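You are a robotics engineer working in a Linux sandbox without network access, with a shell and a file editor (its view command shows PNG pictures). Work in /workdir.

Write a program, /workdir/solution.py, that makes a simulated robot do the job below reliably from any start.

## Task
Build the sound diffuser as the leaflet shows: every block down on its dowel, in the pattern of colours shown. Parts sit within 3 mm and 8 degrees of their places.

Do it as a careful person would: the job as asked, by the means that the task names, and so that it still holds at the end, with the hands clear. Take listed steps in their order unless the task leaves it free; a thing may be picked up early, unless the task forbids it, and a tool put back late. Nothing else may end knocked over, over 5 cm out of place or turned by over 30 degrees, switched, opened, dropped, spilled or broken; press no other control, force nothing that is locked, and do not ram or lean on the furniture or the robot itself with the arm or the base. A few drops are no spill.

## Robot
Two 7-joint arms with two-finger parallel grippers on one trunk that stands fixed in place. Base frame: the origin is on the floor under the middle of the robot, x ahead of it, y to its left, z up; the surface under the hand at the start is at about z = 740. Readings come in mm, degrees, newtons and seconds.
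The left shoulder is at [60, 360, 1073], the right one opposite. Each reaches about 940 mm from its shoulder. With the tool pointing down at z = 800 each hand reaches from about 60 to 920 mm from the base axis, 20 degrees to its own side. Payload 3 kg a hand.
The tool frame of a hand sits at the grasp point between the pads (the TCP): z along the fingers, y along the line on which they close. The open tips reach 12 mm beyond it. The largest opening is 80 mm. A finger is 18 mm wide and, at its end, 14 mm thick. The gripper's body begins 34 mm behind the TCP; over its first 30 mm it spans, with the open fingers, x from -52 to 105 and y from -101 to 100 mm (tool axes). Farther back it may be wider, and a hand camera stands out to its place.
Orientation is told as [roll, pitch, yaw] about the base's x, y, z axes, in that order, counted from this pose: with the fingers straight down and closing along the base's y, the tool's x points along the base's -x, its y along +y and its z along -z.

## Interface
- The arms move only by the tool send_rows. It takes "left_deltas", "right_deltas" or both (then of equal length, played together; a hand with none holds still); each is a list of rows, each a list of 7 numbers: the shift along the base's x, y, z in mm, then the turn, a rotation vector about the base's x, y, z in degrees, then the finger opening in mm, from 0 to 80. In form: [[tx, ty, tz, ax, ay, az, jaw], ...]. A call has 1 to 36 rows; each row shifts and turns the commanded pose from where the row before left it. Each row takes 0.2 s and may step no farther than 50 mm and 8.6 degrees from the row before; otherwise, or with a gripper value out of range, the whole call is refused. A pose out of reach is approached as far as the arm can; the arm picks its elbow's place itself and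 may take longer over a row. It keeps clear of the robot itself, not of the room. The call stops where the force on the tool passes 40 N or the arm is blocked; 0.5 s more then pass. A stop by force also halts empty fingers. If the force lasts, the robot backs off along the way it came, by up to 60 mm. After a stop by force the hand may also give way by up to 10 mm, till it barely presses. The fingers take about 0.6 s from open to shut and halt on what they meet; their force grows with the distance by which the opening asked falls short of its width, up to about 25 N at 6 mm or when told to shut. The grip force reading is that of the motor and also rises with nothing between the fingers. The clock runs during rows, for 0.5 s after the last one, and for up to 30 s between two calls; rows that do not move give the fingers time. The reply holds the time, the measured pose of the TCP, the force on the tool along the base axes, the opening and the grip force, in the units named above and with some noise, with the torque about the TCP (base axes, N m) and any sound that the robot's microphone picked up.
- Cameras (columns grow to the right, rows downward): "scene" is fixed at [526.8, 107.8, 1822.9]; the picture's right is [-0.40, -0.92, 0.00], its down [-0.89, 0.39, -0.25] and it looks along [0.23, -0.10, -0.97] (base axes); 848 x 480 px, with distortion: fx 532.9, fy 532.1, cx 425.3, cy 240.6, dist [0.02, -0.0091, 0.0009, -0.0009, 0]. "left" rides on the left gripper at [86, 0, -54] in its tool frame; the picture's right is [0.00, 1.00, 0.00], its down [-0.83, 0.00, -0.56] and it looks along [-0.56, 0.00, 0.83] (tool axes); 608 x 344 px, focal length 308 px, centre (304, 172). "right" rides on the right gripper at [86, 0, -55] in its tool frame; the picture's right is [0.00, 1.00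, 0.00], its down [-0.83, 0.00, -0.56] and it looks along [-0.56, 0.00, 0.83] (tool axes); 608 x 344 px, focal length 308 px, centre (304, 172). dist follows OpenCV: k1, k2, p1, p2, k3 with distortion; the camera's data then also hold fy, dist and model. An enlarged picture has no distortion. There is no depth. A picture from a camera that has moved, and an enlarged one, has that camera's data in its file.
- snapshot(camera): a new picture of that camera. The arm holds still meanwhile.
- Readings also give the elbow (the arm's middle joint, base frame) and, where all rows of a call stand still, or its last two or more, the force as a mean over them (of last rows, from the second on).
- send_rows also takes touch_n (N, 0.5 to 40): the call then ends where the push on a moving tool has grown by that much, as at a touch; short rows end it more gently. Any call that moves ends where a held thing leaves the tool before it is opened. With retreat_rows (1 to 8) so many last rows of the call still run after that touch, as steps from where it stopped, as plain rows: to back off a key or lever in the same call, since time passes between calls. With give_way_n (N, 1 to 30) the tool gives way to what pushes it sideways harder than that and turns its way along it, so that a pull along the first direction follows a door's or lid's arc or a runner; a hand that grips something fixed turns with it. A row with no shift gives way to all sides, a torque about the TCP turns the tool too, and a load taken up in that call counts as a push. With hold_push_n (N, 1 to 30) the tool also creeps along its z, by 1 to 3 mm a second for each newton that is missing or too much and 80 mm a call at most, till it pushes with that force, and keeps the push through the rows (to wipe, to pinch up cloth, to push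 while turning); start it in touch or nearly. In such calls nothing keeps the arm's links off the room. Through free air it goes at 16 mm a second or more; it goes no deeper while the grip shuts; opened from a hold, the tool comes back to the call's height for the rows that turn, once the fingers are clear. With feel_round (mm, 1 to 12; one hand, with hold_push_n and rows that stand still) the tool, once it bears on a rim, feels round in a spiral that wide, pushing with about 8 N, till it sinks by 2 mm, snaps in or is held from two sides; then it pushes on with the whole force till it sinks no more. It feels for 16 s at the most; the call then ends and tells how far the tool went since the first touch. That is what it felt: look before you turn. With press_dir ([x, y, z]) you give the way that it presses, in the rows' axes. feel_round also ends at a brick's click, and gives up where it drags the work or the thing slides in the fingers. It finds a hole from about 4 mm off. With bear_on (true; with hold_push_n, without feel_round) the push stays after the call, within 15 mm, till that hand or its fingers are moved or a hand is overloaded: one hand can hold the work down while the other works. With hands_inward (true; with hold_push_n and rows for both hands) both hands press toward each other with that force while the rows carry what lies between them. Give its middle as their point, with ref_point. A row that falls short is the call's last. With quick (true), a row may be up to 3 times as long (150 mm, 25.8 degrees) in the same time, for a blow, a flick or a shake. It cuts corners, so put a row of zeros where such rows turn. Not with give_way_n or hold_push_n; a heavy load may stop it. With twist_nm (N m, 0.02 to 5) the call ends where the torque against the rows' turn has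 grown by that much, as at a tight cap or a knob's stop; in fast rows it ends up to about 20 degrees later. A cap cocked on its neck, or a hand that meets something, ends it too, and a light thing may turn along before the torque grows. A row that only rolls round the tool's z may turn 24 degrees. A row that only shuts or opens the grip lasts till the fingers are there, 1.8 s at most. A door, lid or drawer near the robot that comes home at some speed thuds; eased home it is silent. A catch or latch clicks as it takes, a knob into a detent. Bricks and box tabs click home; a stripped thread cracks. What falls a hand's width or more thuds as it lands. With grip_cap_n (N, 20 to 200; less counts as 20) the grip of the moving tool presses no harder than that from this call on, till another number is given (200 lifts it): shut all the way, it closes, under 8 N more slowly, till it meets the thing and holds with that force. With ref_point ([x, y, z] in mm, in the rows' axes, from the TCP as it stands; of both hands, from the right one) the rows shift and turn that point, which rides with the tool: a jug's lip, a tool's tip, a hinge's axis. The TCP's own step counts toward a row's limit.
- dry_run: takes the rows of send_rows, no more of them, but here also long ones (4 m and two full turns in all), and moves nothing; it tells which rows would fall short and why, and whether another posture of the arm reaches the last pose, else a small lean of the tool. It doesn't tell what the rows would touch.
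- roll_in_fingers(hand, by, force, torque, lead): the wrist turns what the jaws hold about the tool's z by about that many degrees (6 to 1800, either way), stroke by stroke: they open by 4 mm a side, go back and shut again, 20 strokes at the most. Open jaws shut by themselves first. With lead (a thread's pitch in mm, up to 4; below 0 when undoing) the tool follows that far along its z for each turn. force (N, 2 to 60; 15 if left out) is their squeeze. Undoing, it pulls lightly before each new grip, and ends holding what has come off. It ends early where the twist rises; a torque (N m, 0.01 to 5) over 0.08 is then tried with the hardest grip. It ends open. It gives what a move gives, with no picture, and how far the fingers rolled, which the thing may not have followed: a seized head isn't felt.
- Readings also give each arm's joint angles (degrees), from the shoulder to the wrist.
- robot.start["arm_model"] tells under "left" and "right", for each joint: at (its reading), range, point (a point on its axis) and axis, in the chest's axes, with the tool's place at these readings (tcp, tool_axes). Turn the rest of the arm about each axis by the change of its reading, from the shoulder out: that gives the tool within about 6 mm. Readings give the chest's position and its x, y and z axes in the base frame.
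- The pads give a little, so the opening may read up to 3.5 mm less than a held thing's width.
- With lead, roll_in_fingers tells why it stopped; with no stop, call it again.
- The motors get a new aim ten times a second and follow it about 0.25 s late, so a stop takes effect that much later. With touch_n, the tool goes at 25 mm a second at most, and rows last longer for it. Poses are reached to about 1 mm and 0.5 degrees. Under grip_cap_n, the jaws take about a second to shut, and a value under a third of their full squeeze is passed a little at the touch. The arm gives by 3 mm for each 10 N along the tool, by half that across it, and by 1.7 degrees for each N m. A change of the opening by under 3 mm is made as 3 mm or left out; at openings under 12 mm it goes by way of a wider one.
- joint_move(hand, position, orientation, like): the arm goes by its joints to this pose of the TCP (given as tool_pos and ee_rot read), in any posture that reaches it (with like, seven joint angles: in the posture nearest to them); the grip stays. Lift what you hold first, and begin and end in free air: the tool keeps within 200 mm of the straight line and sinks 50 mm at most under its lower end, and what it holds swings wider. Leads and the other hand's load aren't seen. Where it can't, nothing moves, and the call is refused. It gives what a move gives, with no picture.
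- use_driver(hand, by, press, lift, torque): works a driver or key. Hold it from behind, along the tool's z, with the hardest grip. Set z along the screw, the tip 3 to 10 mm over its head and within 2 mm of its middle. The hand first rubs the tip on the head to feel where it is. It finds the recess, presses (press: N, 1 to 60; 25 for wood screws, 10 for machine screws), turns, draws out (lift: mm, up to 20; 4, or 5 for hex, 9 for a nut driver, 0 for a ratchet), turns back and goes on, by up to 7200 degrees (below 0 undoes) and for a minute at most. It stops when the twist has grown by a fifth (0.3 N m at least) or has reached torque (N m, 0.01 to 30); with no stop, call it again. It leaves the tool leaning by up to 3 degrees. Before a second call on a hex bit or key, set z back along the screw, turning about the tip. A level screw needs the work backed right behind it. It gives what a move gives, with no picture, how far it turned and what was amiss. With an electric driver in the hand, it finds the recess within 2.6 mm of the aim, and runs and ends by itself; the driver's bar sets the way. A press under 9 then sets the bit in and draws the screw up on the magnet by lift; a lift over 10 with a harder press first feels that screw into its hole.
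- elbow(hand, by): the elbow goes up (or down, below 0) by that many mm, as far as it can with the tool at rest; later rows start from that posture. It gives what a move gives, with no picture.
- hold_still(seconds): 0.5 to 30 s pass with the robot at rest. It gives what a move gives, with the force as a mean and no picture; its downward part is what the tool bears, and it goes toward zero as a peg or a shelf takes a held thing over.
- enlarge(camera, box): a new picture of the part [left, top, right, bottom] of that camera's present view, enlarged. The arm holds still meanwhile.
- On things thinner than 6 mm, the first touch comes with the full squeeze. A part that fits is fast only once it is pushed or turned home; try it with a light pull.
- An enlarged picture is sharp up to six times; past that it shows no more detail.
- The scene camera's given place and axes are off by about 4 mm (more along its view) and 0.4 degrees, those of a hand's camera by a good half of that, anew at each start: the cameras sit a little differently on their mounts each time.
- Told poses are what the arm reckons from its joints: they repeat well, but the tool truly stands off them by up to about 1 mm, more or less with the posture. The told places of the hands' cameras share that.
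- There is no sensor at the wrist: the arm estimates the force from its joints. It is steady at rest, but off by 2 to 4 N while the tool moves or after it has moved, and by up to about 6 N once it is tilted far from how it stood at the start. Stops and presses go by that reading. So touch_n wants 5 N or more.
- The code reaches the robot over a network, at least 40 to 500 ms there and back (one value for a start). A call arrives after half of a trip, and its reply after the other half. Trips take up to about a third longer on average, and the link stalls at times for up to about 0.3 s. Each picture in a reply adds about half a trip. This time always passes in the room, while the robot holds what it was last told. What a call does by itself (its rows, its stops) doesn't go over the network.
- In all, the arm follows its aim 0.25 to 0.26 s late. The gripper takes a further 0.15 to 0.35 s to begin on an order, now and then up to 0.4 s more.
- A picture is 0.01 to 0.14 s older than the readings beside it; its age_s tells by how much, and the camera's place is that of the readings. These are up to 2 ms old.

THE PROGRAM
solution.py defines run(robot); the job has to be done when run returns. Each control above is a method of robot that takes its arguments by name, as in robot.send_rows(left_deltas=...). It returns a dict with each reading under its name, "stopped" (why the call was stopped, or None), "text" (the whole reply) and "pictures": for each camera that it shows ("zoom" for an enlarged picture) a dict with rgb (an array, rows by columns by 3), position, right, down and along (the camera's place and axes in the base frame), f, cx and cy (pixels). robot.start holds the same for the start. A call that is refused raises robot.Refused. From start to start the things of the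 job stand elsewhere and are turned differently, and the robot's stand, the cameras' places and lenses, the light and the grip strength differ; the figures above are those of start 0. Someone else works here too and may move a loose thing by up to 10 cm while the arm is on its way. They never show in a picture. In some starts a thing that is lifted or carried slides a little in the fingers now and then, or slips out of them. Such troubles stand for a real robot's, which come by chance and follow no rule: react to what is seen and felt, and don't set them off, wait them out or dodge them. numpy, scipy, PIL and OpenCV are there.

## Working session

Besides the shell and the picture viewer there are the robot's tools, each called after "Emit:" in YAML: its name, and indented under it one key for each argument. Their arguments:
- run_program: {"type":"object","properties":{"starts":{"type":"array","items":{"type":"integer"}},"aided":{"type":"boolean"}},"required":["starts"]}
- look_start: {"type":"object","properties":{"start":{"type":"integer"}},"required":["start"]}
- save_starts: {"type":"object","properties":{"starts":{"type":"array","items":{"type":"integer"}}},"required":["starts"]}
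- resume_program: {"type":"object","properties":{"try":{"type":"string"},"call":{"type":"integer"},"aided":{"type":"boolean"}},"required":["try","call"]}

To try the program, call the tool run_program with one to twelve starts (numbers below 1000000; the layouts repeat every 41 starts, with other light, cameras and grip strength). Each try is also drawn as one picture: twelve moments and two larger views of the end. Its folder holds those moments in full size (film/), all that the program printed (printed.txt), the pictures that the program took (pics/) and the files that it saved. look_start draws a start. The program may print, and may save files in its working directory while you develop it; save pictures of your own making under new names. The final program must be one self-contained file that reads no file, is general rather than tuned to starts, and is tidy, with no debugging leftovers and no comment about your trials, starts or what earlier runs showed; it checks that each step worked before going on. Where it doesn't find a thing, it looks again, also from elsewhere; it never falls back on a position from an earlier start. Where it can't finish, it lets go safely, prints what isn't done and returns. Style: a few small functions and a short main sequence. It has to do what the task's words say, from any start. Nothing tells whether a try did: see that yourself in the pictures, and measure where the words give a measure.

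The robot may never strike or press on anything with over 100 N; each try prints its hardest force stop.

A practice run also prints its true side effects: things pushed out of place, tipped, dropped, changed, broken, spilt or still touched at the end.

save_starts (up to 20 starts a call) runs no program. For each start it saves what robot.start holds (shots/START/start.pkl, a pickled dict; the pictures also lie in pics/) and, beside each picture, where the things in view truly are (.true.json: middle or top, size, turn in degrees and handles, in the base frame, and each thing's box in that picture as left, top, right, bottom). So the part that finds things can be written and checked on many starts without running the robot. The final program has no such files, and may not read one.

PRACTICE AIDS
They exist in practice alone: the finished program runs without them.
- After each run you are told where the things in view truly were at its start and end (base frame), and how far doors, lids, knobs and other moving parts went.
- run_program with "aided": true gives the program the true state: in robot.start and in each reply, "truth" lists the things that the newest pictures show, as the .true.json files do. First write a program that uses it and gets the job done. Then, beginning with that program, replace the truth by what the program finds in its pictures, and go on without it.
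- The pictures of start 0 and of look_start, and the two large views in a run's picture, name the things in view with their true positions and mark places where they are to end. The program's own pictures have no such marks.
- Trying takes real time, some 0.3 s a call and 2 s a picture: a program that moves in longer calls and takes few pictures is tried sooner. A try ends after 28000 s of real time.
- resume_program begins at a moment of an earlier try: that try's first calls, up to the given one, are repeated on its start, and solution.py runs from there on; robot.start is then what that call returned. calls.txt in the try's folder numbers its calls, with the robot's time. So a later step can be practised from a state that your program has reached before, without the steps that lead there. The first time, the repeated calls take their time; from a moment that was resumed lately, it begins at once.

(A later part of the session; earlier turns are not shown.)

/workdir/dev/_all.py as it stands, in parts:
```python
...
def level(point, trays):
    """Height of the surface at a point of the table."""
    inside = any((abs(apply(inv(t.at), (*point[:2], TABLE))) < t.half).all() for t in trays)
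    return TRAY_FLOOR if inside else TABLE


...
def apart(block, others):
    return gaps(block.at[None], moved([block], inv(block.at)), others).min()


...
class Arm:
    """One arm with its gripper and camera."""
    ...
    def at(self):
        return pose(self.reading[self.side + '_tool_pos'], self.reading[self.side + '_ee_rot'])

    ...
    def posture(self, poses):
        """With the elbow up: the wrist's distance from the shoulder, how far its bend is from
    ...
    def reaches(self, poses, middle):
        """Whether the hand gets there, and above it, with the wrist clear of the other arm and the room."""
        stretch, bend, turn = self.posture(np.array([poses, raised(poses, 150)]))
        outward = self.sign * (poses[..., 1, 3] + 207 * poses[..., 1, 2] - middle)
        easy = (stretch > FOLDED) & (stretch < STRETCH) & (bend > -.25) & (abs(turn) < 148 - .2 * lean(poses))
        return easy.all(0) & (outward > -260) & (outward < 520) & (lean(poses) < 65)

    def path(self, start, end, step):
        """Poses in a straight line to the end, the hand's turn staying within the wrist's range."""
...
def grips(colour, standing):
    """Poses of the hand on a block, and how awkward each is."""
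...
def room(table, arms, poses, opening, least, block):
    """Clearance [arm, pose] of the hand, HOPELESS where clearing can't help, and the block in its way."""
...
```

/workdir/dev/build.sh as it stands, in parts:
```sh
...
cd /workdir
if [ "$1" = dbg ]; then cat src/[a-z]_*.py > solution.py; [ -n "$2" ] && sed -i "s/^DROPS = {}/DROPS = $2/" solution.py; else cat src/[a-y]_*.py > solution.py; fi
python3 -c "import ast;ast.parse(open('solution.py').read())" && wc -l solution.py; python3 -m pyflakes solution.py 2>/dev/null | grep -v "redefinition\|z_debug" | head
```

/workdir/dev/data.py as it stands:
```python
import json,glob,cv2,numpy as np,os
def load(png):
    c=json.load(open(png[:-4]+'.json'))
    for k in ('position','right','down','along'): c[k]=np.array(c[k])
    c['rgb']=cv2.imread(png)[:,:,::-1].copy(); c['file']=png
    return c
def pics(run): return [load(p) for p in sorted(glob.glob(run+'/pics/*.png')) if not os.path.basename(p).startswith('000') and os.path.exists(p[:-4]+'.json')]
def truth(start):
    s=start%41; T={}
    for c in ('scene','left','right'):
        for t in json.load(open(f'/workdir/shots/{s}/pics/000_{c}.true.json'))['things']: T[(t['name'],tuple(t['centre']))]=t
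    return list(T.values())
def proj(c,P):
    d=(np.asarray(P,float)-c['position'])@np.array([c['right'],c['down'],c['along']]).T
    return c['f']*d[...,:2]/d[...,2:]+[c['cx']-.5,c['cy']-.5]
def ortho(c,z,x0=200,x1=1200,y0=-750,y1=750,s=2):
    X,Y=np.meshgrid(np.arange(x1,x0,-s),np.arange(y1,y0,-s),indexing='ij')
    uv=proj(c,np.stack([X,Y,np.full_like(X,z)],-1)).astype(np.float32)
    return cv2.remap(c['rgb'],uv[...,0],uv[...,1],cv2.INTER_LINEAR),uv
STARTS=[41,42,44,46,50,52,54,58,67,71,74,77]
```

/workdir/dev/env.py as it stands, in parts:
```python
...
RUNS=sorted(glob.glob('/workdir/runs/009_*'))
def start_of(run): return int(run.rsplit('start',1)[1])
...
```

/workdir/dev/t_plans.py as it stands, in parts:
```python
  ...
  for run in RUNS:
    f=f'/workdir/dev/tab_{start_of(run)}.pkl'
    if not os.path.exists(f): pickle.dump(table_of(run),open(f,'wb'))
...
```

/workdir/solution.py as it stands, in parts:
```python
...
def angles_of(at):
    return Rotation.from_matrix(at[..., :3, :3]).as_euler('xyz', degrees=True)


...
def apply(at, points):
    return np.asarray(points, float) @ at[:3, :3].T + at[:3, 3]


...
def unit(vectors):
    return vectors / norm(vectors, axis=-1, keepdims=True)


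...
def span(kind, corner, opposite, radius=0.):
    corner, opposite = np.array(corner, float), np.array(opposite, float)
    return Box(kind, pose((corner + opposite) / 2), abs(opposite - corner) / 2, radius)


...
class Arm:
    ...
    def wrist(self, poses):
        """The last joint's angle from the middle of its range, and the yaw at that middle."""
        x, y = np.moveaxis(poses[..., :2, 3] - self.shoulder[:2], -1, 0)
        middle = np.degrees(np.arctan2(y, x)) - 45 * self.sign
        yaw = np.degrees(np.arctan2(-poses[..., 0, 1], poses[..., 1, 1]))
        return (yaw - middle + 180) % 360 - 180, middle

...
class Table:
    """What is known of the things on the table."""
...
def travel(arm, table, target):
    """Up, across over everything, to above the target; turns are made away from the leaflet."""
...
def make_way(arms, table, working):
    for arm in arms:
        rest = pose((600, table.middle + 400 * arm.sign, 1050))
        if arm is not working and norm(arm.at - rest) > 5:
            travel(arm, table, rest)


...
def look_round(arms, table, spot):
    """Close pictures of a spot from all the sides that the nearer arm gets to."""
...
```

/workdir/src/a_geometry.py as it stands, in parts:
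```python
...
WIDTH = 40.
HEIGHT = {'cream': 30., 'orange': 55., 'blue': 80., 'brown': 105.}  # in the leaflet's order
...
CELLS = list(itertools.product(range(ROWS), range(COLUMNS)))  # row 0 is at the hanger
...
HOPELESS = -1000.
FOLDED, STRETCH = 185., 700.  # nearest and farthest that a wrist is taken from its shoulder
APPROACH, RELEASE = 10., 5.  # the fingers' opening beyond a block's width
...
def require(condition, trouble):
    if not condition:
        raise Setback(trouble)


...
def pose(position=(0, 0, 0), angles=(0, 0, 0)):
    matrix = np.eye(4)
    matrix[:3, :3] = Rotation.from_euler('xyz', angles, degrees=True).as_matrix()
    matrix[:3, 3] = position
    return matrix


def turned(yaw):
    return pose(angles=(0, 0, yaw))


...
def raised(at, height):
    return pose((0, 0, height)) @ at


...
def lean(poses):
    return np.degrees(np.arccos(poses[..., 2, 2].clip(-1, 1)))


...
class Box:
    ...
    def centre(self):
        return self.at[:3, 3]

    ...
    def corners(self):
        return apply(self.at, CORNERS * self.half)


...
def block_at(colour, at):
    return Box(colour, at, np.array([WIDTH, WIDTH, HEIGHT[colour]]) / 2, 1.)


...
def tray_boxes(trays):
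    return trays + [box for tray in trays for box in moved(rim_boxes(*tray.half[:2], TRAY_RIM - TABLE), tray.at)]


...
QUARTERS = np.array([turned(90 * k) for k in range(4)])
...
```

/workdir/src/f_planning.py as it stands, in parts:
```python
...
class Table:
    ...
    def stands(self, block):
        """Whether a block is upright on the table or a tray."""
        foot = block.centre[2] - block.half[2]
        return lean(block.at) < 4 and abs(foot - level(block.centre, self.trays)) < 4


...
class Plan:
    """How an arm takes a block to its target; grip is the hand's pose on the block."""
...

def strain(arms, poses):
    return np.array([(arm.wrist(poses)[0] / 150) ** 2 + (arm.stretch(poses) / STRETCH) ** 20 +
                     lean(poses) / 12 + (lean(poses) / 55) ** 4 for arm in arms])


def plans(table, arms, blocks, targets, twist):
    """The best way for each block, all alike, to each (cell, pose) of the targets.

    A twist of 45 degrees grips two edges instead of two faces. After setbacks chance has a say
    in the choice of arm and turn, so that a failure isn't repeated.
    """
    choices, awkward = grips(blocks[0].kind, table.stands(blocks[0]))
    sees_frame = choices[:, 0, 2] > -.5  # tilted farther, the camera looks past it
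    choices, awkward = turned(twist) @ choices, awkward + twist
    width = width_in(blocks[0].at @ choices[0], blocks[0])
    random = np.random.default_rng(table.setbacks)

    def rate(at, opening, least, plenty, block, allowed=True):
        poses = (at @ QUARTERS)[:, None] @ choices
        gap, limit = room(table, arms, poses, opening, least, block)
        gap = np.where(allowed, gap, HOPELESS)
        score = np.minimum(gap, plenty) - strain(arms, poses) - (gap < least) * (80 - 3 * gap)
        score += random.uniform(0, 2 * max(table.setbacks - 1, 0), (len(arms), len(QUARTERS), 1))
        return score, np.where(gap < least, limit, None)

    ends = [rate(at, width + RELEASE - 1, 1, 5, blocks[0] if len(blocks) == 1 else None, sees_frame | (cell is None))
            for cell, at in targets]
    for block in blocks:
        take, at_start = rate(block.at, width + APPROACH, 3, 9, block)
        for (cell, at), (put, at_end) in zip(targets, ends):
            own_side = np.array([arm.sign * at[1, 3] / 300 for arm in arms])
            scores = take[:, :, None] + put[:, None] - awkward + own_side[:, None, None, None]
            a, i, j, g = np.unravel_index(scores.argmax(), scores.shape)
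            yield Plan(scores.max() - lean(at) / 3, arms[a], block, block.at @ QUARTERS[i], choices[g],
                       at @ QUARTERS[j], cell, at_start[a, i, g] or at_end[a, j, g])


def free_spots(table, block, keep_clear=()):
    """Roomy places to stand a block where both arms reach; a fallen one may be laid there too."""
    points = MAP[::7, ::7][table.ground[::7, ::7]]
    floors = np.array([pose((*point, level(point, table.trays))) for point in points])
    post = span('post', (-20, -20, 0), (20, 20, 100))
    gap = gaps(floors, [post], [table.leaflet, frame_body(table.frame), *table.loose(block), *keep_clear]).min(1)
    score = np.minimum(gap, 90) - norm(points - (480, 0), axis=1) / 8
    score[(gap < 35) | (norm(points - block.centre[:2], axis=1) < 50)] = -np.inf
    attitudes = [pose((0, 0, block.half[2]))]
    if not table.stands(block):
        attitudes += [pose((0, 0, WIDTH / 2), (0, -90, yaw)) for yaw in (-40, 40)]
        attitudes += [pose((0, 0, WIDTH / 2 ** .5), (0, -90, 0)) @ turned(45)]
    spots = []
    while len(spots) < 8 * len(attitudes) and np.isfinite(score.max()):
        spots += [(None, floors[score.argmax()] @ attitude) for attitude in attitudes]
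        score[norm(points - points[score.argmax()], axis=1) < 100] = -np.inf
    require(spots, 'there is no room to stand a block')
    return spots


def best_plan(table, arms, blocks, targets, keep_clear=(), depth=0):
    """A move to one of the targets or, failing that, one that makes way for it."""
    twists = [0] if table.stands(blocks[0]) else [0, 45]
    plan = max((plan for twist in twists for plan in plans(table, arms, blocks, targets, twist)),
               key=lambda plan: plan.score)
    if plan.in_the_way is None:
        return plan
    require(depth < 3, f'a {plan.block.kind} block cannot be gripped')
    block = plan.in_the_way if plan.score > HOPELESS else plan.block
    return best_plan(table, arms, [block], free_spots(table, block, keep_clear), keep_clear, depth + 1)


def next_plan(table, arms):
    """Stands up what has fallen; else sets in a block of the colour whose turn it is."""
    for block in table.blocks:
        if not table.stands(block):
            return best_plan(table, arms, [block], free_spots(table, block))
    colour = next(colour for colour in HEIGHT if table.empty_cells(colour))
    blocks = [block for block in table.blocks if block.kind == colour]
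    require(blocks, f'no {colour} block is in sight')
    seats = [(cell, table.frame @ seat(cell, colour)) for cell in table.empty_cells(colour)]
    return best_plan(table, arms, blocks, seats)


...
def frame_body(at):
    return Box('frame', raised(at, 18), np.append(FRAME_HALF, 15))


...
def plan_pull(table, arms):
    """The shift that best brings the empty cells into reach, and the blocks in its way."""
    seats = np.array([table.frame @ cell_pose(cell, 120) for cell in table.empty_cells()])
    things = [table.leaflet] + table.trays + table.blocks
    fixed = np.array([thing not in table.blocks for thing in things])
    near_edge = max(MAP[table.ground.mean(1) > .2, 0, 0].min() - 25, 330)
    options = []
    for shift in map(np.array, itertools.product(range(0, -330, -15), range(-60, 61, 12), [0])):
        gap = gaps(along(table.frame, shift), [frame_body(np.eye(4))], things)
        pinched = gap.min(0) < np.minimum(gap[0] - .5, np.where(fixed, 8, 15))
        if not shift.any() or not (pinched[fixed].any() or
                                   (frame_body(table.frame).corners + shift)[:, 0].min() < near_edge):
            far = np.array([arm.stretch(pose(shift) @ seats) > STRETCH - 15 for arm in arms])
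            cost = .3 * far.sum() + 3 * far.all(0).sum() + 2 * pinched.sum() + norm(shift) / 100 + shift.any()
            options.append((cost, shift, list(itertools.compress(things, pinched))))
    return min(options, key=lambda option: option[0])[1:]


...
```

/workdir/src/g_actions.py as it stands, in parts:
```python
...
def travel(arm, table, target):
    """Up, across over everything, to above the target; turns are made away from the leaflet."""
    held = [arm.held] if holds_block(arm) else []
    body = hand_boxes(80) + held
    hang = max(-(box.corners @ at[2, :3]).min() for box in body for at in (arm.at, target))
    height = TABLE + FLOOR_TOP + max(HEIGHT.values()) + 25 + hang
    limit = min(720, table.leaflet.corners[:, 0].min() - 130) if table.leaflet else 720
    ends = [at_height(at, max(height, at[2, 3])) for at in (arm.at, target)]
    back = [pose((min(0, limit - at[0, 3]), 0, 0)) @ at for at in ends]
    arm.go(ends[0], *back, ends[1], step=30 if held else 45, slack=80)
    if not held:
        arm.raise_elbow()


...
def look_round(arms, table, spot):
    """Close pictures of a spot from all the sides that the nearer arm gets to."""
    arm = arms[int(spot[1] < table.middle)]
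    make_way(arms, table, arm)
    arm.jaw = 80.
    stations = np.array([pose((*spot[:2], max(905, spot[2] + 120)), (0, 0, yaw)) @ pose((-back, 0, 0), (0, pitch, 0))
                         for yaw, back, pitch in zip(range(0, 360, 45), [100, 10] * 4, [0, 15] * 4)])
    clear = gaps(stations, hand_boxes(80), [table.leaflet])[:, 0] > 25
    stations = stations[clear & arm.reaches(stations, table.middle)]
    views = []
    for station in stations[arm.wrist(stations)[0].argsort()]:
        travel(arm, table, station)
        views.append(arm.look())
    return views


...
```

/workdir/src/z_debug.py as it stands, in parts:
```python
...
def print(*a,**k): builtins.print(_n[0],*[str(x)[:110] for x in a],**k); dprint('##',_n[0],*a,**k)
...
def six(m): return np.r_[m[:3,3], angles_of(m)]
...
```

```bash
cd /workdir; python3 - <<'E'
p='src/f_planning.py'; s=open(p).read()
old=s[s.index("def strain("):s.index("def plans(")]
new='''def strain(arms, poses):
    stretch, bend, turn = np.moveaxis([arm.posture(poses) for arm in arms], 1, 0)
    return (stretch / STRETCH) ** 20 + 8 * (.4 - bend).clip(0) + (turn / 150) ** 2 + lean(poses) / 12 + (
        lean(poses) / 55) ** 4


'''
s=s.replace(old,new).replace("arm.stretch(pose(shift) @ seats) >","arm.posture(pose(shift) @ seats)[0] >")
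open(p,'w').write(s)
p='src/g_actions.py'; s=open(p).read()
s=s.replace("stations[arm.wrist(stations)[0].argsort()]","stations[arm.posture(stations)[2].argsort()]")
s=s.replace('''    hang = max(-(box.corners @ at[2, :3]).min() for box in body for at in (arm.at, target))
''','''    hang = max(-(box.corners @ at[2, :3]).min() for box in body for at in [arm.at, *arm.path(arm.at, target, 45)])
''')
open(p,'w').write(s)
E
cat > dev/t_right.py <<'E'
from t_plans import *
import warnings; warnings.simplefilter('ignore')
rng=np.random.default_rng(int(sys.argv[2])); out=[]
for run in RUNS[int(sys.argv[1])::2]:
  for trial in range(4):
    t=pickle.load(open(f'/workdir/dev/tab_{start_of(run)}.pkl','rb')); arms=[Arm(R,'left'),Arm(R,'right')]; t0=time.time()
    shift,way=plan_pull(t,arms); t.frame=pose(shift)@t.frame; t.blocks=[b for b in t.blocks if b not in way]
    colour=list(HEIGHT)[trial]; b=next(b for b in t.blocks if b.kind==colour); t.blocks.remove(b)
    for c in CELLS:
        if HEIGHT[t.pattern[c]]<HEIGHT[colour]: t.placed[c]=t.pattern[c]
    t.blocks=[x for x in t.blocks if HEIGHT[x.kind]>=HEIGHT[colour]]
    for _ in range(1000):
        u=rng.uniform()**.5; p=b.centre*u+(1-u)*t.frame[:3,3]+rng.normal(0,45,3); flip=trial<2 and rng.uniform()<.3
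        n=block_at(colour,pose((*p[:2],level(p,t.trays)+(b.half[2] if flip else 20)),(0,180 if flip else 90,rng.uniform(0,360))))
        if apart(n,t.blocks+[frame_body(t.frame),t.leaflet])>2 and apart(n,tray_boxes(t.trays))>-.1: break
    t.blocks.append(n); print(start_of(run),colour[:2],n.centre[:2].round().astype(int),'%.0f'%lean(n.at),end=' ')
    for _ in range(8):
        if all(map(t.stands,t.blocks)): break
        try: p=next_plan(t,arms)
        except Setback as e:
            print(e,end=''); pickle.dump(t,open(f'/tmp/fail_{start_of(run)}_{colour}.pkl','wb')); break
        t.blocks.remove(p.block); t.blocks.append(replace(p.block,at=p.target)); out.append((p.arm.side,p.start@p.grip,p.target@p.grip))
        print('|%s %s %.0f>%.0f b%.0f (%.0f)'%(p.arm.side[0],p.block.kind[:2],lean(p.start@p.grip),lean(p.target@p.grip),lean(p.target),p.score),end=' ')
    print('%.0fs'%(time.time()-t0),flush=True)
pickle.dump(out,open(f'/tmp/moves{sys.argv[1]}.pkl','wb'))
E
cd dev; export OMP_NUM_THREADS=1; python3 t_right.py 0 1 > /tmp/a.txt & python3 t_right.py 1 2 > /tmp/b.txt; wait; cat /tmp/a.txt /tmp/b.txt
```

```text
101 cr [574 303] 90 |r cr 36>54 b0 (-2) 6s
101 or [669 267] 90 |l or 0>0 b90 (-21) |l or 0>0 b90 (-18) |l or 0>0 b90 (-18) |l or 0>0 b90 (-18) |l or 0>0 b90 (-18) |l or 0>0 b90 (-18) |l or 0>0 b90 (-18) |l or 0>0 b90 (-18) 45s
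101 bl [769 502] 90 |l bl 12>12 b90 (-22) |l bl 30>60 b0 (-0) 10s
101 br [834 411] 90 |l br 12>12 b90 (-22) |r br 36>54 b0 (3) 11s
108 cr [547 330] 180 |l cr 12>12 b0 (12) |l cr 48>42 b90 (-83) |r cr 0>0 b90 (-62) |r cr 0>0 b90 (-62) |r cr 0>0 b90 (-61) |r cr 0>0 b90 (-62) |r cr 0>0 b90 (-61) |r cr 0>0 b90 (-62) 37s
108 or [ 697 -134] 90 |r or 0>0 b90 (-17) |l or 30>60 b0 (0) 13s
108 bl [ 809 -308] 90 |r bl 36>54 b0 (-1) 7s
108 br [ 834 -330] 90 |r br 30>60 b0 (1) 8s
112 cr [639 312] 90 |l cr 0>0 b90 (-19) |l cr 0>0 b90 (-18) |l cr 0>0 b90 (-18) |l cr 0>0 b90 (-18) |l cr 0>0 b90 (-18) |l cr 0>0 b90 (-18) |l cr 0>0 b90 (-18) |l cr 0>0 b90 (-18) 42s
112 or [631 395] 90 |l or 0>0 b90 (-18) |r or 48>42 b0 (-5) 13s
112 bl [722 435] 90 |l bl 0>0 b90 (-17) |l bl 0>0 b90 (-18) |l bl 0>0 b90 (-18) |l bl 0>0 b90 (-18) |l bl 0>0 b90 (-18) |l bl 0>0 b90 (-18) |l bl 0>0 b90 (-18) |l bl 0>0 b90 (-18) 43s
112 br [ 659 -121] 90 |r br 0>0 b90 (-19) |l br 36>54 b0 (1) 10s
118 cr [394 278] 90 |r cr 0>0 b90 (-18) |l cr 0>0 b90 (-17) |l cr 0>0 b90 (-17) |l cr 0>0 b90 (-17) |l cr 0>0 b90 (-17) |l cr 0>0 b90 (-17) |l cr 0>0 b90 (-17) |l cr 0>0 b90 (-17) 29s
118 or [651 394] 90 |l or 0>0 b90 (-19) |l or 0>0 b90 (-17) |r or 48>42 b0 (-2) 14s
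118 bl [792 455] 90 |l bl 0>0 b90 (-18) |r bl 36>54 b0 (-5) 11s
118 br [ 806 -171] 90 |r br 0>0 b90 (-17) |r br 30>60 b0 (-3) 8s
85 cr [664 422] 180 |l cr 30>60 b90 (-33) |r cr 36>54 b0 (-4) 8s
85 or [769 329] 90 |l bl 0>0 b0 (13) |l or 30>60 b0 (-3) 9s
85 bl [ 685 -348] 90 |r bl 30>60 b0 (-2) 4s
85 br [ 764 -242] 90 |r br 0>0 b90 (-18) |r br 6>6 b90 (-19) |l br 0>0 b90 (-17) |r br 30>60 b0 (2) 17s
91 cr [658 337] 180 |l cr 30>60 b90 (-34) |l cr 6>6 b90 (-20) |r cr 0>0 b90 (-18) |r cr 60>30 b0 (-4) 16s
91 or [ 736 -136] 90 |r or 0>0 b90 (-18) |r or 0>0 b90 (-18) |r or 48>42 b0 (2) 15s
91 bl [ 836 -154] 90 |r bl 30>60 b0 (1) 5s
91 br [ 774 -339] 90 |r br 30>60 b0 (-1) 5s
106 cr [700 405] 90 |l bl 0>0 b0 (11) |l cr 0>0 b90 (-20) |l cr 0>0 b90 (-18) |r cr 54>36 b0 (-8) 20s
106 or [705 431] 180 |l or 42>48 b90 (-28) |r or 48>42 b0 (3) 11s
106 bl [755 454] 90 |l bl 30>60 b0 (2) 5s
106 br [866 411] 90 a brown block cannot be gripped22s
110 cr [454 293] 180 |r cr 30>60 b90 (-30) |r cr 12>12 b90 (-20) |r cr 6>6 b90 (-19) |r cr 0>0 b90 (-19) |r cr 0>0 b90 (-18) |r cr 0>0 b90 (-18) |r cr 0>0 b90 (-18) |r cr 0>0 b90 (-18) 37s
110 or [680 188] 180 |r or 30>60 b90 (-33) |r or 6>6 b90 (-19) |r or 6>6 b90 (-18) |r or 6>6 b90 (-18) |r or 6>6 b90 (-18) |r or 6>6 b90 (-18) |r or 6>6 b90 (-18) |r or 6>6 b90 (-18) 43s
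110 bl [588 184] 90 |l bl 30>60 b0 (0) 6s
110 br [721 172] 90 |l br 30>60 b0 (-2) 6s
115 cr [359 251] 180 |l cr 54>36 b90 (-32) |l cr 18>18 b90 (-21) |l cr 12>12 b90 (-20) |r cr 0>0 b90 (-18) |r cr 0>0 b90 (-18) |r cr 0>0 b90 (-18) |r cr 0>0 b90 (-18) |r cr 0>0 b90 (-18) 32s
115 or [566 139] 90 |l or 36>54 b0 (-6) 5s
115 bl [ 608 -481] 90 |r bl 0>0 b90 (-17) |l bl 0>0 b90 (-17) |r bl 30>60 b0 (-1) 17s
115 br [ 641 -236] 90 |r br 0>0 b90 (-18) |r br 0>0 b90 (-18) |l br 0>0 b90 (-18) |r br 30>60 b0 (-1) 20s
82 cr [ 567 -275] 180 |l cr 0>0 b0 (13) |l cr 30>60 b90 (-32) |l cr 12>12 b90 (-20) |l cr 12>12 b90 (-19) |l cr 6>6 b90 (-18) |l cr 0>0 b90 (-18) |r cr 54>36 b0 (-12) 30s
82 or [ 536 -320] 90 |r or 0>0 b90 (-18) |l or 48>42 b0 (-0) 10s
82 bl [ 838 -111] 90 |r bl 30>60 b0 (-1) 4s
82 br [ 840 -333] 90 |r br 18>18 b90 (-28) |r br 30>60 b0 (-1) 8s
89 cr [ 495 -181] 90 |l cr 0>0 b90 (-17) |r cr 0>0 b90 (-18) |l cr 36>54 b0 (-3) 10s
89 or [ 649 -414] 180 |r or 30>60 b90 (-76) |l or 0>0 b90 (-62) |l or 6>6 b90 (-62) |l or 6>6 b90 (-63) |r or 0>0 b90 (-61) |r or 6>6 b90 (-61) |r or 6>6 b90 (-61) |r or 6>6 b90 (-61) 38s
89 bl [ 648 -398] 90 |r bl 42>48 b0 (4) 5s
89 br [ 827 -388] 90 |r br 0>0 b90 (-17) |l br 30>60 b0 (1) 8s
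94 cr [696 370] 180 |l cr 30>60 b90 (-81) |r cr 0>0 b90 (-62) |r cr 6>6 b90 (-62) |r cr 6>6 b90 (-62) |r cr 6>6 b90 (-62) |r cr 6>6 b90 (-62) |r cr 6>6 b90 (-62) |r cr 6>6 b90 (-62) 32s
94 or [727 446] 180 |l or 30>60 b90 (-32) |r or 48>42 b0 (2) 10s
94 bl [739 420] 90 |l bl 30>60 b0 (-7) 5s
94 br [820 392] 90 |l br 0>0 b90 (-17) |l br 36>54 b0 (1) 11s
```

```bash
cd /workdir; sed -i 's/(0, -90, yaw)) for yaw in (-40, 40)\]/(0, 90, yaw)) for yaw in (-45, 45)]/; s/pose((0, 0, WIDTH \/ 2 \*\* .5), (0, -90, 0))/pose((0, 0, WIDTH \/ 2 ** .5), (0, 90, 0))/' src/f_planning.py; cd dev; python3 - <<'E'
s=open('t_right.py').read()
s=s.replace("t.blocks.append(replace(p.block,at=p.target));","tw=abs(abs(six(p.grip)[5])%90-45)<5; t.blocks.append(replace(p.block,at=raised(p.target@turned(45),-8.28) if abs(p.target[2,0])>.6<abs(p.target[2,1]) else p.target));")
s=s.replace("(p.arm.side[0],","(p.arm.side[0]+'T'*int(tw),")
open('t_right.py','w').write(s)
E
export OMP_NUM_THREADS=1; python3 t_right.py 0 1 > /tmp/a.txt & python3 t_right.py 1 2 > /tmp/b.txt; wait; cat /tmp/a.txt /tmp/b.txt | awk -F'|' 'NF>3 || /cannot|T/ {print} {n[NF-1]++} END{for(k in n) print k, n[k]}' | cut -c1-200
```

```text
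108 cr [547 330] 180 a cream block cannot be gripped19s
118 bl [792 455] 90 |l bl 0>0 b90 (-18) |r bl 0>0 b90 (-17) |r bl 36>54 b0 (1) 16s
106 cr [700 405] 90 |l bl 0>0 b0 (11) |l cr 0>0 b90 (-20) |l cr 36>54 b0 (-2) 12s
106 br [866 411] 90 a brown block cannot be gripped21s
82 cr [ 567 -275] 180 |l cr 0>0 b0 (13) |l cr 30>60 b90 (-37) |r cr 0>0 b90 (-17) |r cr 0>0 b90 (-18) |r cr 0>0 b90 (-17) |r cr 0>0 b90 (-18) |r cr 0>0 b90 (-17) |r cr 0>0 b90 (-18) 36s
89 cr [ 495 -181] 90 |l cr 0>0 b90 (-18) |r cr 0>0 b90 (-18) |r cr 6>6 b90 (-19) |r cr 60>30 b0 (-1) 17s
89 or [ 649 -414] 180 |r bl 0>0 b0 (14) |r or 36>54 b90 (-29) |l or 48>42 b0 (-4) 15s
94 cr [696 370] 180 |l or 0>0 b0 (12) |l cr 30>60 b90 (-40) |r cr 36>54 b0 (0) 13s
0 2
1 13
2 27
3 4
4 1
8 1
```

```bash
cd /workdir/dev; cat t_why.py | head -30; cat > t_why.py <<'E'
from t_plans import *
import warnings; warnings.simplefilter('ignore')
t=pickle.load(open(sys.argv[1],'rb')); arms=[Arm(R,'left'),Arm(R,'right')]
b=t.blocks[-1]; print(six(b.at),'middle',t.middle,'leaflet',t.leaflet.corners[[0,2]].round())
ch,aw=grips(b.kind,False); poses=(b.at@QUARTERS)[:,None]@ch
for arm in arms:
    ok=arm.reaches(poses,t.middle); print(arm.side,ok.sum(),'of',(lean(poses)<65).sum())
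gap,lim=room(t,arms,poses,50,3,b)
for a in range(2):
    o=np.argsort(-gap[a].ravel())[:4]
    for k in o:
        i,g=np.unravel_index(k,gap[a].shape); print(a,'%.1f'%gap[a,i,g],lim[i,g].kind,six(poses[i,g]).round(),np.array(arms[a].posture(poses[i,g])).round(2))
_p=plans
def plans(*a):
    L=list(_p(*a)); p=max(L,key=lambda p:p.score); print('plan',a[-1],p.block.kind,p.block.centre.round(),'%.0f'%p.score,p.in_the_way and (p.in_the_way.kind,p.in_the_way.centre.round())); return L
import env; env.plans=plans
try: next_plan(t,arms)
except Setback as e: print(e)
E
python3 t_why.py /tmp/fail_108_cream.pkl; python3 t_why.py /tmp/fail_106_brown.pkl
```

```text
from t_plans import *
import t_plans
arms=[Arm(R,'left'),Arm(R,'right')]
for f in glob.glob('/tmp/fail_*.pkl'):
    t=pickle.load(open(f,'rb')); b=t.blocks[-1]; print(f,six(b.at).round(),'frame',six(t.frame).round(), [(x.kind,round(apart(b,[x]))) for x in tray_boxes(t.trays)+t.things(b) if apart(b,[x])<40])
    for d in range(3):
        p=max(plans(t,arms,[b],free_spots(t,b)),key=lambda p:p.score); print('  ',b.kind,b.centre.round(),round(p.score),p.in_the_way and (p.in_the_way.kind,p.in_the_way.centre.round()))
        if p.score<-1000 or not p.in_the_way: break
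        b=p.in_the_way
[546.73 329.53 755.   180.     0.   119.26] middle -41.928436279296875 leaflet [[ 950. -172.  740.]
 [ 989.  271.  740.]]
left 601 of 1068
right 0 of 1068
0 17.0 table [536. 324. 769.  -0.   0.  29.] [401.54   0.27  78.62]
0 17.0 table [547. 330. 769.  -0.   0.  29.] [411.29   0.28  77.84]
0 17.0 table [541. 327. 769.  -0.   0.  29.] [406.4    0.27  78.23]
0 17.0 table [ 547.  330.  769.    0.    0. -151.] [ 411.29    0.28 -102.16]
1 -1000.0 table [553. 319. 755.   0.   0. -61.] [ 759.08    0.94 -159.78]
1 -1000.0 tray [553. 319. 764.   0.   0. -61.] [ 757.81    0.94 -159.78]
1 -1000.0 rim [553. 319. 769.   0.   0. -61.] [ 757.16    0.94 -159.78]
1 -1000.0 table [550. 324. 755.   0.   0. -61.] [ 761.58    0.94 -160.15]
plan 0 cream [547. 330. 755.] -4114 ('table', array([750.,   0., 715.]))
plan 45 cream [547. 330. 755.] -4159 ('table', array([750.,   0., 715.]))
plan 0 cream [547. 330. 755.] -4114 ('table', array([750.,   0., 715.]))
plan 45 cream [547. 330. 755.] -4159 ('table', array([750.,   0., 715.]))
plan 0 cream [547. 330. 755.] -4114 ('table', array([750.,   0., 715.]))
plan 45 cream [547. 330. 755.] -4159 ('table', array([750.,   0., 715.]))
plan 0 cream [547. 330. 755.] -4114 ('table', array([750.,   0., 715.]))
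plan 45 cream [547. 330. 755.] -4159 ('table', array([750.,   0., 715.]))
a cream block cannot be gripped
[866.34 410.62 768.   -87.63  90.     0.  ] middle 55.1201171875 leaflet [[ 985. -202.  740.]
 [ 970.  236.  740.]]
left 0 of 548
right 0 of 548
0 -1000.0 table [865. 367. 780.  88. -90.   0.] [785.81  -0.47 161.67]
0 -1000.0 table [864. 362. 780.  88. -90.   0.] [786.9   -0.47 161.74]
0 -1000.0 table [865. 367. 774.  88. -90.   0.] [787.84  -0.47 162.02]
0 -1000.0 table [864. 362. 774.  88. -90.   0.] [788.92  -0.46 162.1 ]
1 -1000.0 table [865. 367. 780.  88. -90.   0.] [923.23  -0.77  67.37]
1 -1000.0 table [864. 362. 780.  88. -90.   0.] [920.25  -0.77  67.36]
1 -1000.0 table [865. 367. 774.  88. -90.   0.] [924.94  -0.77  67.58]
1 -1000.0 table [864. 362. 774.  88. -90.   0.] [921.96  -0.77  67.57]
plan 0 brown [866. 411. 768.] -4089 ('table', array([750.,   0., 715.]))
plan 45 brown [866. 411. 768.] -4137 ('table', array([750.,   0., 715.]))
plan 0 brown [866. 411. 768.] -4089 ('table', array([750.,   0., 715.]))
plan 45 brown [866. 411. 768.] -4137 ('table', array([750.,   0., 715.]))
plan 0 brown [866. 411. 768.] -4089 ('table', array([750.,   0., 715.]))
plan 45 brown [866. 411. 768.] -4137 ('table', array([750.,   0., 715.]))
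plan 0 brown [866. 411. 768.] -4089 ('table', array([750.,   0., 715.]))
plan 45 brown [866. 411. 768.] -4137 ('table', array([750.,   0., 715.]))
a brown block cannot be gripped
```

```bash
cd /workdir; python3 - <<'E'
p='src/f_planning.py'; s=open(p).read()
s=s.replace('''        attitudes += [pose((0, 0, WIDTH / 2), (0, 90, yaw)) for yaw in (-45, 45)]
        attitudes += [pose((0, 0, WIDTH / 2 ** .5), (0, 90, 0)) @ turned(45)]
''','''        attitudes += [pose((0, 0, WIDTH / 2), (0, 90, yaw)) for yaw in (-100, -45, 45, 100)]
        attitudes += [pose((0, 0, WIDTH / 2 ** .5), (0, 90, 0)) @ turned(45), pose((0, 0, block.half[2]), (0, 180, 0))]
''')
old=s[s.index("    twists = [0]"):s.index("def next_plan(")]
new='''    for twist in [0] if table.stands(blocks[0]) else [0, 15, -15, 30, -30, 45]:
        plan = max(plans(table, arms, blocks, targets, twist), key=lambda plan: plan.score)
        if plan.score > HOPELESS:
            break
    if plan.in_the_way is None:
        return plan
    require(depth < 3 and (plan.score > HOPELESS or plan.cell), f'a {plan.block.kind} block cannot be gripped')
    block = plan.in_the_way if plan.score > HOPELESS else plan.block
    return best_plan(table, arms, [block], free_spots(table, block, keep_clear), keep_clear, depth + 1)


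'''
s=s.replace(old,new)
s=s.replace("    choices, awkward = turned(twist) @ choices, awkward + twist\n","    choices = turned(twist) @ choices\n")
s=s.replace('''            yield Plan(scores.max() - lean(at) / 3, arms[a]''','''            afterwards = max(put[..., lean(choices) < 62].max(), -60) / 2 - lean(at) / 3
            yield Plan(scores.max() + afterwards, arms[a]''')
s=s.replace("A twist of 45 degrees grips two edges instead of two faces. After setbacks chance has a say\n    in the choice of arm and turn, so that a failure isn't repeated.","With a twist about the block's axis the fingers take it by its edges instead of its faces.\n    After setbacks chance has a say in the choice of arm and turn, so that a failure isn't repeated.")
open(p,'w').write(s)
E
cd dev; sed -i 's/tw=abs(abs(six(p.grip)\[5\])%90-45)<5/tw=abs((six(p.grip)[5]+45)%90-45)>5/' t_right.py
export OMP_NUM_THREADS=1; python3 t_right.py 0 1 > /tmp/a.txt & python3 t_right.py 1 2 > /tmp/b.txt; wait; cat /tmp/a.txt /tmp/b.txt | awk -F'|' 'NF>3 || /cannot|T/ {print} {n[NF-1]++} END{for(k in n) print k, n[k]}' | cut -c1-200
```

```text
101 or [669 267] 90 |l or 0>0 b90 (-20) |l or 0>0 b90 (-16) |l or 0>0 b90 (-16) |l or 0>0 b90 (-16) |l or 0>0 b90 (-16) |l or 0>0 b90 (-16) |l or 0>0 b90 (-16) |l or 0>0 b90 (-16) 26s
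108 cr [547 330] 180 |l cr 0>0 b180 (-78) |l cr 30>60 b90 (-31) |r cr 0>0 b90 (-16) |l cr 36>54 b0 (2) 11s
112 cr [639 312] 90 |l cr 0>0 b90 (-18) |r cr 0>0 b90 (-17) |l cr 60>30 b0 (1) 11s
118 bl [792 455] 90 |l bl 0>0 b90 (-17) |r bl 0>0 b90 (-16) |r bl 36>54 b0 (4) 9s
85 cr [664 422] 180 |l cr 30>60 b90 (-33) |r cr 0>0 b90 (-16) |r cr 0>0 b90 (-17) |r cr 60>30 b0 (1) 12s
91 cr [658 337] 180 |l cr 30>60 b90 (-34) |r cr 0>0 b90 (-16) |r cr 0>0 b90 (-16) |r cr 0>0 b90 (-16) |r cr 0>0 b90 (-16) |r cr 0>0 b90 (-16) |r cr 0>0 b90 (-16) |r cr 0>0 b90 (-16) 22s
91 or [ 736 -136] 90 |r or 0>0 b90 (-16) |r or 0>0 b90 (-16) |r or 0>0 b90 (-16) |r or 0>0 b90 (-16) |r or 0>0 b90 (-16) |r or 0>0 b90 (-16) |r or 0>0 b90 (-16) |r or 0>0 b90 (-16) 28s
106 cr [700 405] 90 |l bl 0>0 b0 (14) |l cr 0>0 b90 (-18) |l cr 36>54 b0 (1) 10s
106 or [705 431] 180 |l or 42>48 b90 (-27) |r or 0>0 b90 (-16) |r or 48>42 b0 (3) 12s
110 cr [454 293] 180 |r cr 30>60 b90 (-30) |l cr 0>0 b90 (-17) |l cr 60>30 b0 (1) 10s
110 or [680 188] 180 |r or 30>60 b90 (-33) |l or 0>0 b90 (-16) |l or 48>42 b0 (3) 10s
115 cr [359 251] 180 |r cr 30>60 b90 (-32) |l cr 0>0 b90 (-17) |l cr 0>0 b90 (-19) |l cr 0>0 b90 (-18) |l cr 0>0 b90 (-17) |l cr 0>0 b90 (-19) |l cr 0>0 b90 (-18) |l cr 0>0 b90 (-17) 21s
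82 cr [ 567 -275] 180 |r cr 0>0 b180 (-81) |r cr 54>36 b90 (-34) |l cr 36>54 b0 (0) 8s
82 or [ 536 -320] 90 |r or 0>0 b90 (-17) |r or 0>0 b90 (-16) |l or 48>42 b0 (6) 10s
89 or [ 649 -414] 180 |r or 0>0 b180 (-76) |l or 36>54 b90 (-28) |r or 0>0 b90 (-16) |r or 48>42 b0 (-2) 13s
94 cr [696 370] 180 |l cr 12>12 b180 (-88) |r cr 30>60 b90 (-31) |r cr 0>0 b90 (-17) |l cr 60>30 b0 (1) 11s
94 or [727 446] 180 |l or 30>60 b90 (-31) |r or 0>0 b90 (-16) |r or 48>42 b0 (6) 9s
94 br [820 392] 90 |l br 0>0 b90 (-16) |l br 0>0 b90 (-16) |l br 36>54 b0 (6) 9s
1 13
2 17
3 10
4 4
8 4
```

```bash
cd /workdir; python3 - <<'E'
p='src/f_planning.py'; s=open(p).read()
old=s[s.index("    ends = [rate("):s.index("def free_spots(")]
new='''    only = blocks[0] if len(blocks) == 1 else None
    ends = [rate(at, width + RELEASE - 1, 1, 5, only, sees_frame) if cell else rate(at, width + APPROACH, 3, 9, only)
            for cell, at in targets]
    standing = np.max([put.max(1) for (_, at), (put, _) in zip(targets, ends) if lean(at) < 1], 0)
    for block in blocks:
        take, at_start = rate(block.at, width + APPROACH, 3, 9, block)
        for (cell, at), (put, at_end) in zip(targets, ends):
            own_side = np.array([arm.sign * at[1, 3] / 300 for arm in arms])
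            scores = take[:, :, None] + put[:, None] - awkward + own_side[:, None, None, None]
            a, i, j, g = np.unravel_index(scores.argmax(), scores.shape)
            stand_up_later = (put.max(1) + standing - awkward).max().clip(-90) / 2 if lean(at) > 1 else 0
            yield Plan(scores.max() + stand_up_later - lean(at) / 2, arms[a], block, block.at @ QUARTERS[i],
                       choices[g], at @ QUARTERS[j], cell, at_start[a, i, g] or at_end[a, j, g])


'''
s=s.replace(old,new)
open(p,'w').write(s)
E
cd dev; export OMP_NUM_THREADS=1; python3 t_right.py 0 1 > /tmp/a.txt & python3 t_right.py 1 2 > /tmp/b.txt; wait; cat /tmp/a.txt /tmp/b.txt | awk -F'|' 'NF>3 || /cannot|T/ {print} {n[NF-1]++} END{for(k in n) print k, n[k]}' | cut -c1-200
```

```text
108 cr [547 330] 180 |l cr 0>0 b180 (-119) |r cr 54>36 b90 (-48) |r cr 60>30 b0 (-0) 11s
106 cr [700 405] 90 |l bl 0>0 b0 (15) |l cr 0>0 b90 (-30) |r cr 60>30 b0 (2) 12s
82 cr [ 567 -275] 180 |r cr 0>0 b180 (-122) |r cr 54>36 b90 (-47) |l cr 36>54 b0 (-2) 10s
89 or [ 649 -414] 180 |r or 0>0 b180 (-117) |r or 60>30 b90 (-38) |l or 30>60 b0 (6) 14s
94 cr [696 370] 180 |l cr 12>12 b180 (-129) |r cr 30>60 b90 (-48) |l cr 60>30 b0 (2) 10s
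1 13
2 30
3 5
```

```bash
cd /workdir; cat > dev/mk_drift.py <<'E'
import pickle,numpy as np,sys
M=pickle.load(open('/tmp/moves0.pkl','rb'))+pickle.load(open('/tmp/moves1.pkl','rb'))
M=[(s,a.round(5).tolist(),b.round(5).tolist()) for s,a,b in M if a[2,2]<.9 and a[0,3]<760 and abs(a[1,3])<400][int(sys.argv[1]):int(sys.argv[2])]
import subprocess
src=subprocess.getoutput('cat src/[a-y]_*.py')
src+='''

MOVES=%r
np.set_printoptions(precision=0, suppress=True, linewidth=200)
def swing(arm):
    w=apply(arm.at,(0,0,207))-arm.shoulder; n=unit(np.cross((0,0,1),w))
    return (np.array(arm.reading[arm.side+'_elbow'])-arm.shoulder)@n*arm.sign
LOG=[]; F=open('log.txt','w')
_move=Arm.move
def move(self,*t,**k):
    r=_move(self,*t,**k); J=np.array(self.reading[self.side+'_joint angles'])
    LOG.append([swing(self),*J,self.reading[self.side+'_elbow'][1]*self.sign]); print(self.side,self.at[:3,3],angles_of(self.at),'sw %%.0f'%%swing(self),J,np.array(self.posture(self.at))*(1,100,1),file=F,flush=True)
    x=[l[:130] for l in self.reading['text'].split('\\n') if 'reach' in l or 'leant' in l]
    if x: print(x); print(x,file=F)
    return r
Arm.move=move
Arm.look=lambda self,box=None:None
def run(robot):
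    arms,table=[Arm(robot,'left'),Arm(robot,'right')],Table()
    table.leaflet=span('leaflet',(950,-200,740),(1000,200,1000))
    for side,a,b in MOVES:
        arm=arms[side=='right']; a,b=np.array(a),np.array(b); LOG.clear()
        try:
            make_way(arms,table,arm); LOG.clear(); travel(arm,table,a); travel(arm,table,b); look_round(arms,table,b[:3,3])
        except Setback as e: print(e)
        L=np.array(LOG); print(side[0],'sw',L[:,0].min().round(),L[:,0].max().round(),'j3',abs(L[:,3]).max().round(),'j5',abs(L[:,5]).max().round(),'j6',L[:,6].min().round(),'y',L[:,8].max().round())
'''%M
open('solution.py','w').write(src); print(len(M))
E
python3 dev/mk_drift.py 0 24
```

```text
24
```

Emit:
run_program:
  starts: [13]

```text
start 13: the program ran to its end; ended at 792 s after 233 calls; force stops 0; side effects: none; picture: runs/020_start13/film.png
truly, at the start (base frame, mm): diffuser frame middle [666.0, 126.0, 755.0], turned -25.0 degrees; cream block middle [559.0, 483.0, 763.0], turned 68.0 degrees; orange block middle [592.0, -187.0, 775.0], turned -151.0 degrees; cream block middle [447.0, 301.0, 755.0], turned -70.0 degrees; blue block middle [791.0, 484.0, 788.0], turned -102.0 degrees; brown block middle [774.0, 419.0, 800.0], turned -93.0 degrees; orange block middle [636.0, -91.0, 775.0], turned 45.0 degrees; orange block middle [657.0, 437.0, 775.0], turned -61.0 degrees; brown block middle [779.0, -172.0, 800.0], turned -68.0 degrees; blue block middle [766.0, -79.0, 788.0], turned 40.0 degrees; cream block middle [552.0, -117.0, 763.0], turned -80.0 degrees; orange block middle [675.0, 502.0, 775.0], turned -98.0 degrees; blue block middle [647.0, -255.0, 788.0], turned -54.0 degrees; blue block middle [649.0, 343.0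, 788.0], turned 36.0 degrees; cream block middle [560.0, 341.0, 763.0], turned 130.0 degrees; brown block middle [728.0, -259.0, 800.0], turned 162.0 degrees
truly, at the end (base frame, mm): diffuser frame middle [666.0, 126.0, 755.0], turned -25.0 degrees; cream block middle [559.0, 483.0, 763.0], turned 68.0 degrees; orange block middle [592.0, -187.0, 775.0], turned -151.0 degrees; cream block middle [447.0, 301.0, 755.0], turned -70.0 degrees; blue block middle [791.0, 484.0, 788.0], turned -102.0 degrees; brown block middle [774.0, 419.0, 800.0], turned -93.0 degrees; orange block middle [636.0, -91.0, 775.0], turned 45.0 degrees; orange block middle [657.0, 437.0, 775.0], turned -61.0 degrees; brown block middle [779.0, -172.0, 800.0], turned -68.0 degrees; blue block middle [766.0, -79.0, 788.0], turned 40.0 degrees; cream block middle [552.0, -117.0, 763.0], turned -80.0 degrees; orange block middle [675.0, 502.0, 775.0], turned -98.0 degrees; blue block middle [647.0, -255.0, 788.0], turned -54.0 degrees; blue block middle [649.0, 343.0, 788.0], turned 36.0 degrees; cream block middle [560.0, 341.0, 763.0], turned 130.0 degrees; brown block middle [728.0, -259.0, 800.0], turned 162.0 degrees
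r sw -15.0 40.0 j3 19.0 j5 48.0 j6 20.0 y 406.0
r sw -20.0 50.0 j3 37.0 j5 31.0 j6 24.0 y 370.0
l sw -68.0 49.0 j3 29.0 j5 35.0 j6 26.0 y 359.0
r sw -31.0 33.0 j3 20.0 j5 34.0 j6 34.0 y 381.0
r sw -23.0 14.0 j3 24.0 j5 48.0 j6 28.0 y 359.0
r sw -37.0 61.0 j3 38.0 j5 47.0 j6 22.0 y 419.0
r sw -40.0 122.0 j3 60.0 j5 38.0 j6 26.0 y 495.0
r sw -53.0 118.0 j3 46.0 j5 50.0 j6 32.0 y 486.0
r sw -239.0 47.0 j3 77.0 j5 64.0 j6 26.0 y 402.0
l sw -85.0 101.0 j3 46.0 j5 45.0 j6 26.0 y 360.0
l sw -233.0 84.0 j3 65.0 j5 53.0 j6 33.0 y 370.0
r sw -83.0 75.0 j3 43.0 j5 53.0 j6 22.0 y 346.0
l sw -51.0 132.0 j3 62.0 j5 42.0 j6 21.0 y 498.0
r sw -237.0 34.0 j3 74.0 j5 58.0 j6 23.0 y 373.0
r sw -47.0 21.0 j3 21.0 j5 26.0 j6 35.0 y 378.0
r sw -25.0 14.0 j3 17.0 j5 34.0 j6 26.0 y 372.0
l sw -71.0 6.0 j3 29.0 j5 60.0 j6 24.0 y 370.0
r sw -22.0 27.0 j3 27.0 j5 55.0 j6 24.0 y 398.0
r sw -28.0 77.0 j3 45.0 j5 34.0 j6 35.0 y 440.0
l sw -25.0 7.0 j3 26.0 j5 54.0 j6 14.0 y 371.0
r sw -27.0 27.0 j3 18.0 j5 31.0 j6 32.0 y 386.0
r sw -47.0 44.0 j3 39.0 j5 36.0 j6 27.0 y 413.0
r sw -92.0 60.0 j3 46.0 j5 35.0 j6 15.0 y 436.0
r sw -92.0 11.0 j3 43.0 j5 27.0 j6 31.0 y 367.0
```

```bash
cd /workdir; grep -B2 -A2 "sw -2[0-9][0-9]\|sw 1[0-9][0-9]" runs/020_start13/log.txt | sed 's/\. / /g; s/  */ /g' | head -50
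```

```text
right [ 444 -313 931.] [ 0 -42 -180.] sw -2 [ 7 10 -2 127 4 84 -177.] [464 96 131.]
right [ 438 -304 925.] [ -0 15 -45.] sw 4 [ 10 -9 -6 152 14 48 40.] [339 61 -84.]
right [ 344 -313 910.] [-0 -0 -0.] sw 122 [ 42 -36 -44 173 -38 41 35.] [204 56 -55.]
right [ 437 -319 911.] [-0 15 45.] sw 61 [ 68 -12 -60 150 -25 52 -17.] [342 64 -18.]
right [ 444 -412 912.] [-0 0 90.] sw 65 [ 38 -15 -49 158 -20 34 -83.] [302 53 53.]
--
right [ 338 -222 916.] [ 0 15 -45.] sw -11 [ 16 -22 7 167 24 44 48.] [252 50 -97.]
right [ 338 -235 905.] [-0 15 45.] sw -8 [ 22 -17 5 163 -5 48 -15.] [276 69 -31.]
right [ 345 -328 904.] [ 0 -0 90.] sw 118 [ 38 -35 -44 174 -38 39 -59.] [202 54 39.]
right [ 352 -235 905.] [ 0 15 135.] sw 67 [ 54 -25 -32 170 -50 37 -70.] [221 27 41.]
right [ 445 -228 905.] [ 0 -0 -180.] sw 36 [ 63 -9 -46 154 -11 32 -153.] [322 53 116.]
--
right [ 382 -208 938.] [-0 60 -0.] sw -105 [ 69 27 -56 122 26 106 -4.] [480 81 -56.]
right [ 374 -199 912.] [ 0 15 -45.] sw 47 [ 53 -16 -32 160 9 40 60.] [294 47 -97.]
right [ 281 -207 905.] [ 0 -0 0.] sw -239 [-14 -59 67 174 64 61 -7.] [183 56 -80.]
right [ 374 -214 906.] [ 0 15 45.] sw -188 [-46 -36 77 154 36 58 -46.] [316 70 -31.]
right [ 381 -307 906.] [-0 0 90.] sw -38 [ -7 -21 20 169 12 32 -89.] [240 51 35.]
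--
right [ 481 -207 906.] [ 0 0 -180.] sw -0 [ 1 -0 19 147 0 33 -160.] [362 55 115.]
right [ 599 -400 1051.] [ 0 0 -0.] sw -0 [-13 0 9 121 0 59 -4.] [490 86 -41.]
left [411 -28 913.] [ -0 42 -100.] sw 101 [ 18 35 46 106 -45 92 -17.] [549 61 15.]
left [402 276 936.] [ 1 -48 179.] sw 21 [ -16 9 26 130 5 88 -171.] [ 448 92 -129.]
left [502 276 937.] [ 0 0 -180.] sw -11 [ -15 -5 26 146 3 38 -171.] [ 369 62 -124.]
--
left [401 375 956.] [ -0 0 -90.] sw 13 [ 2 -26 -5 164 -4 42 -90.] [270 67 -48.]
left [395 284 957.] [ -0 15 -45.] sw -30 [ 0 -19 16 154 -2 57 -29.] [323 76 21.]
left [303 276 956.] [0 0 0.] sw -233 [-24 -66 54 174 52 70 -18.] [192 77 65.]
left [395 269 955.] [-0 15 45.] sw -212 [-56 -45 65 153 53 74 15.] [306 63 90.]
left [ 600 400 1049.] [0 0 0.] sw 1 [-21 0 17 121 -0 58 -4.] [490 85 41.]
right [479 -51 919.] [ 0 60 101.] sw 75 [ 23 36 34 103 -53 103 -24.] [561 37 -12.]
--
right [ 487 -270 906.] [ -0 0 -180.] sw -1 [ 5 -2 7 150 0 32 -168.] [349 53 123.]
right [ 599 -400 1051.] [-0 -0 0.] sw -0 [ -7 -0 3 122 0 58 -4.] [487 85 -41.]
left [386 -75 916.] [ 0 -30 135.] sw 108 [ 11 38 48 100 -20 84 -158.] [ 574 95 -130.]
left [446 338 939.] [-0 60 -0.] sw -51 [ 28 24 -28 114 8 105 -6.] [524 95 46.]
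left [544 338 927.] [ -0 -0 180.] sw -3 [ 15 2 -12 140 0 38 -178.] [ 402 62 -132.]
--
left [444 438 907.] [ 0 -0 -90.] sw 16 [ 5 -9 -17 157 -5 32 -98.] [306 52 -56.]
left [438 347 905.] [ -0 15 -45.] sw 2 [ 6 -6 -1 152 -13 47 -30.] [338 61 15.]
left [344 339 907.] [ 0 -0 0.] sw 132 [ 39 -37 -47 174 -42 42 32.] [201 55 50.]
left [437 331 906.] [-0 15 45.] sw 64 [ 60 -13 -62 153 -1 44 46.] [334 58 79.]
left [ 600 401 1049.] [0 0 0.] sw -2 [ 45 0 -49 121 0 59 -4.] [490 85 41.]
--
right [ 423 -334 936.] [ 0 -48 180.] sw 20 [ -17 11 20 127 -0 90 -175.] [464 97 133.]
right [ 416 -328 937.] [ 0 15 -45.] sw -34 [-22 -16 23 155 22 52 30.] [319 64 -82.]
right [ 323 -332 931.] [-0 0 0.] sw -237 [-40 -62 60 174 58 66 -34.] [189 67 -51.]
right [ 416 -340 931.] [ 0 15 45.] sw -205 [-63 -41 74 153 35 58 -66.] [322 67 -15.]
right [ 423 -433 931.] [ 0 0 90.] sw -34 [ -30 -17 20 160 10 36 -109.] [290 59 57.]
right [ 430 -340 931.] [ 0 15 135.] sw -63 [ -21 -22 31 167 -3 23 -124.] [258 27 66.]
```

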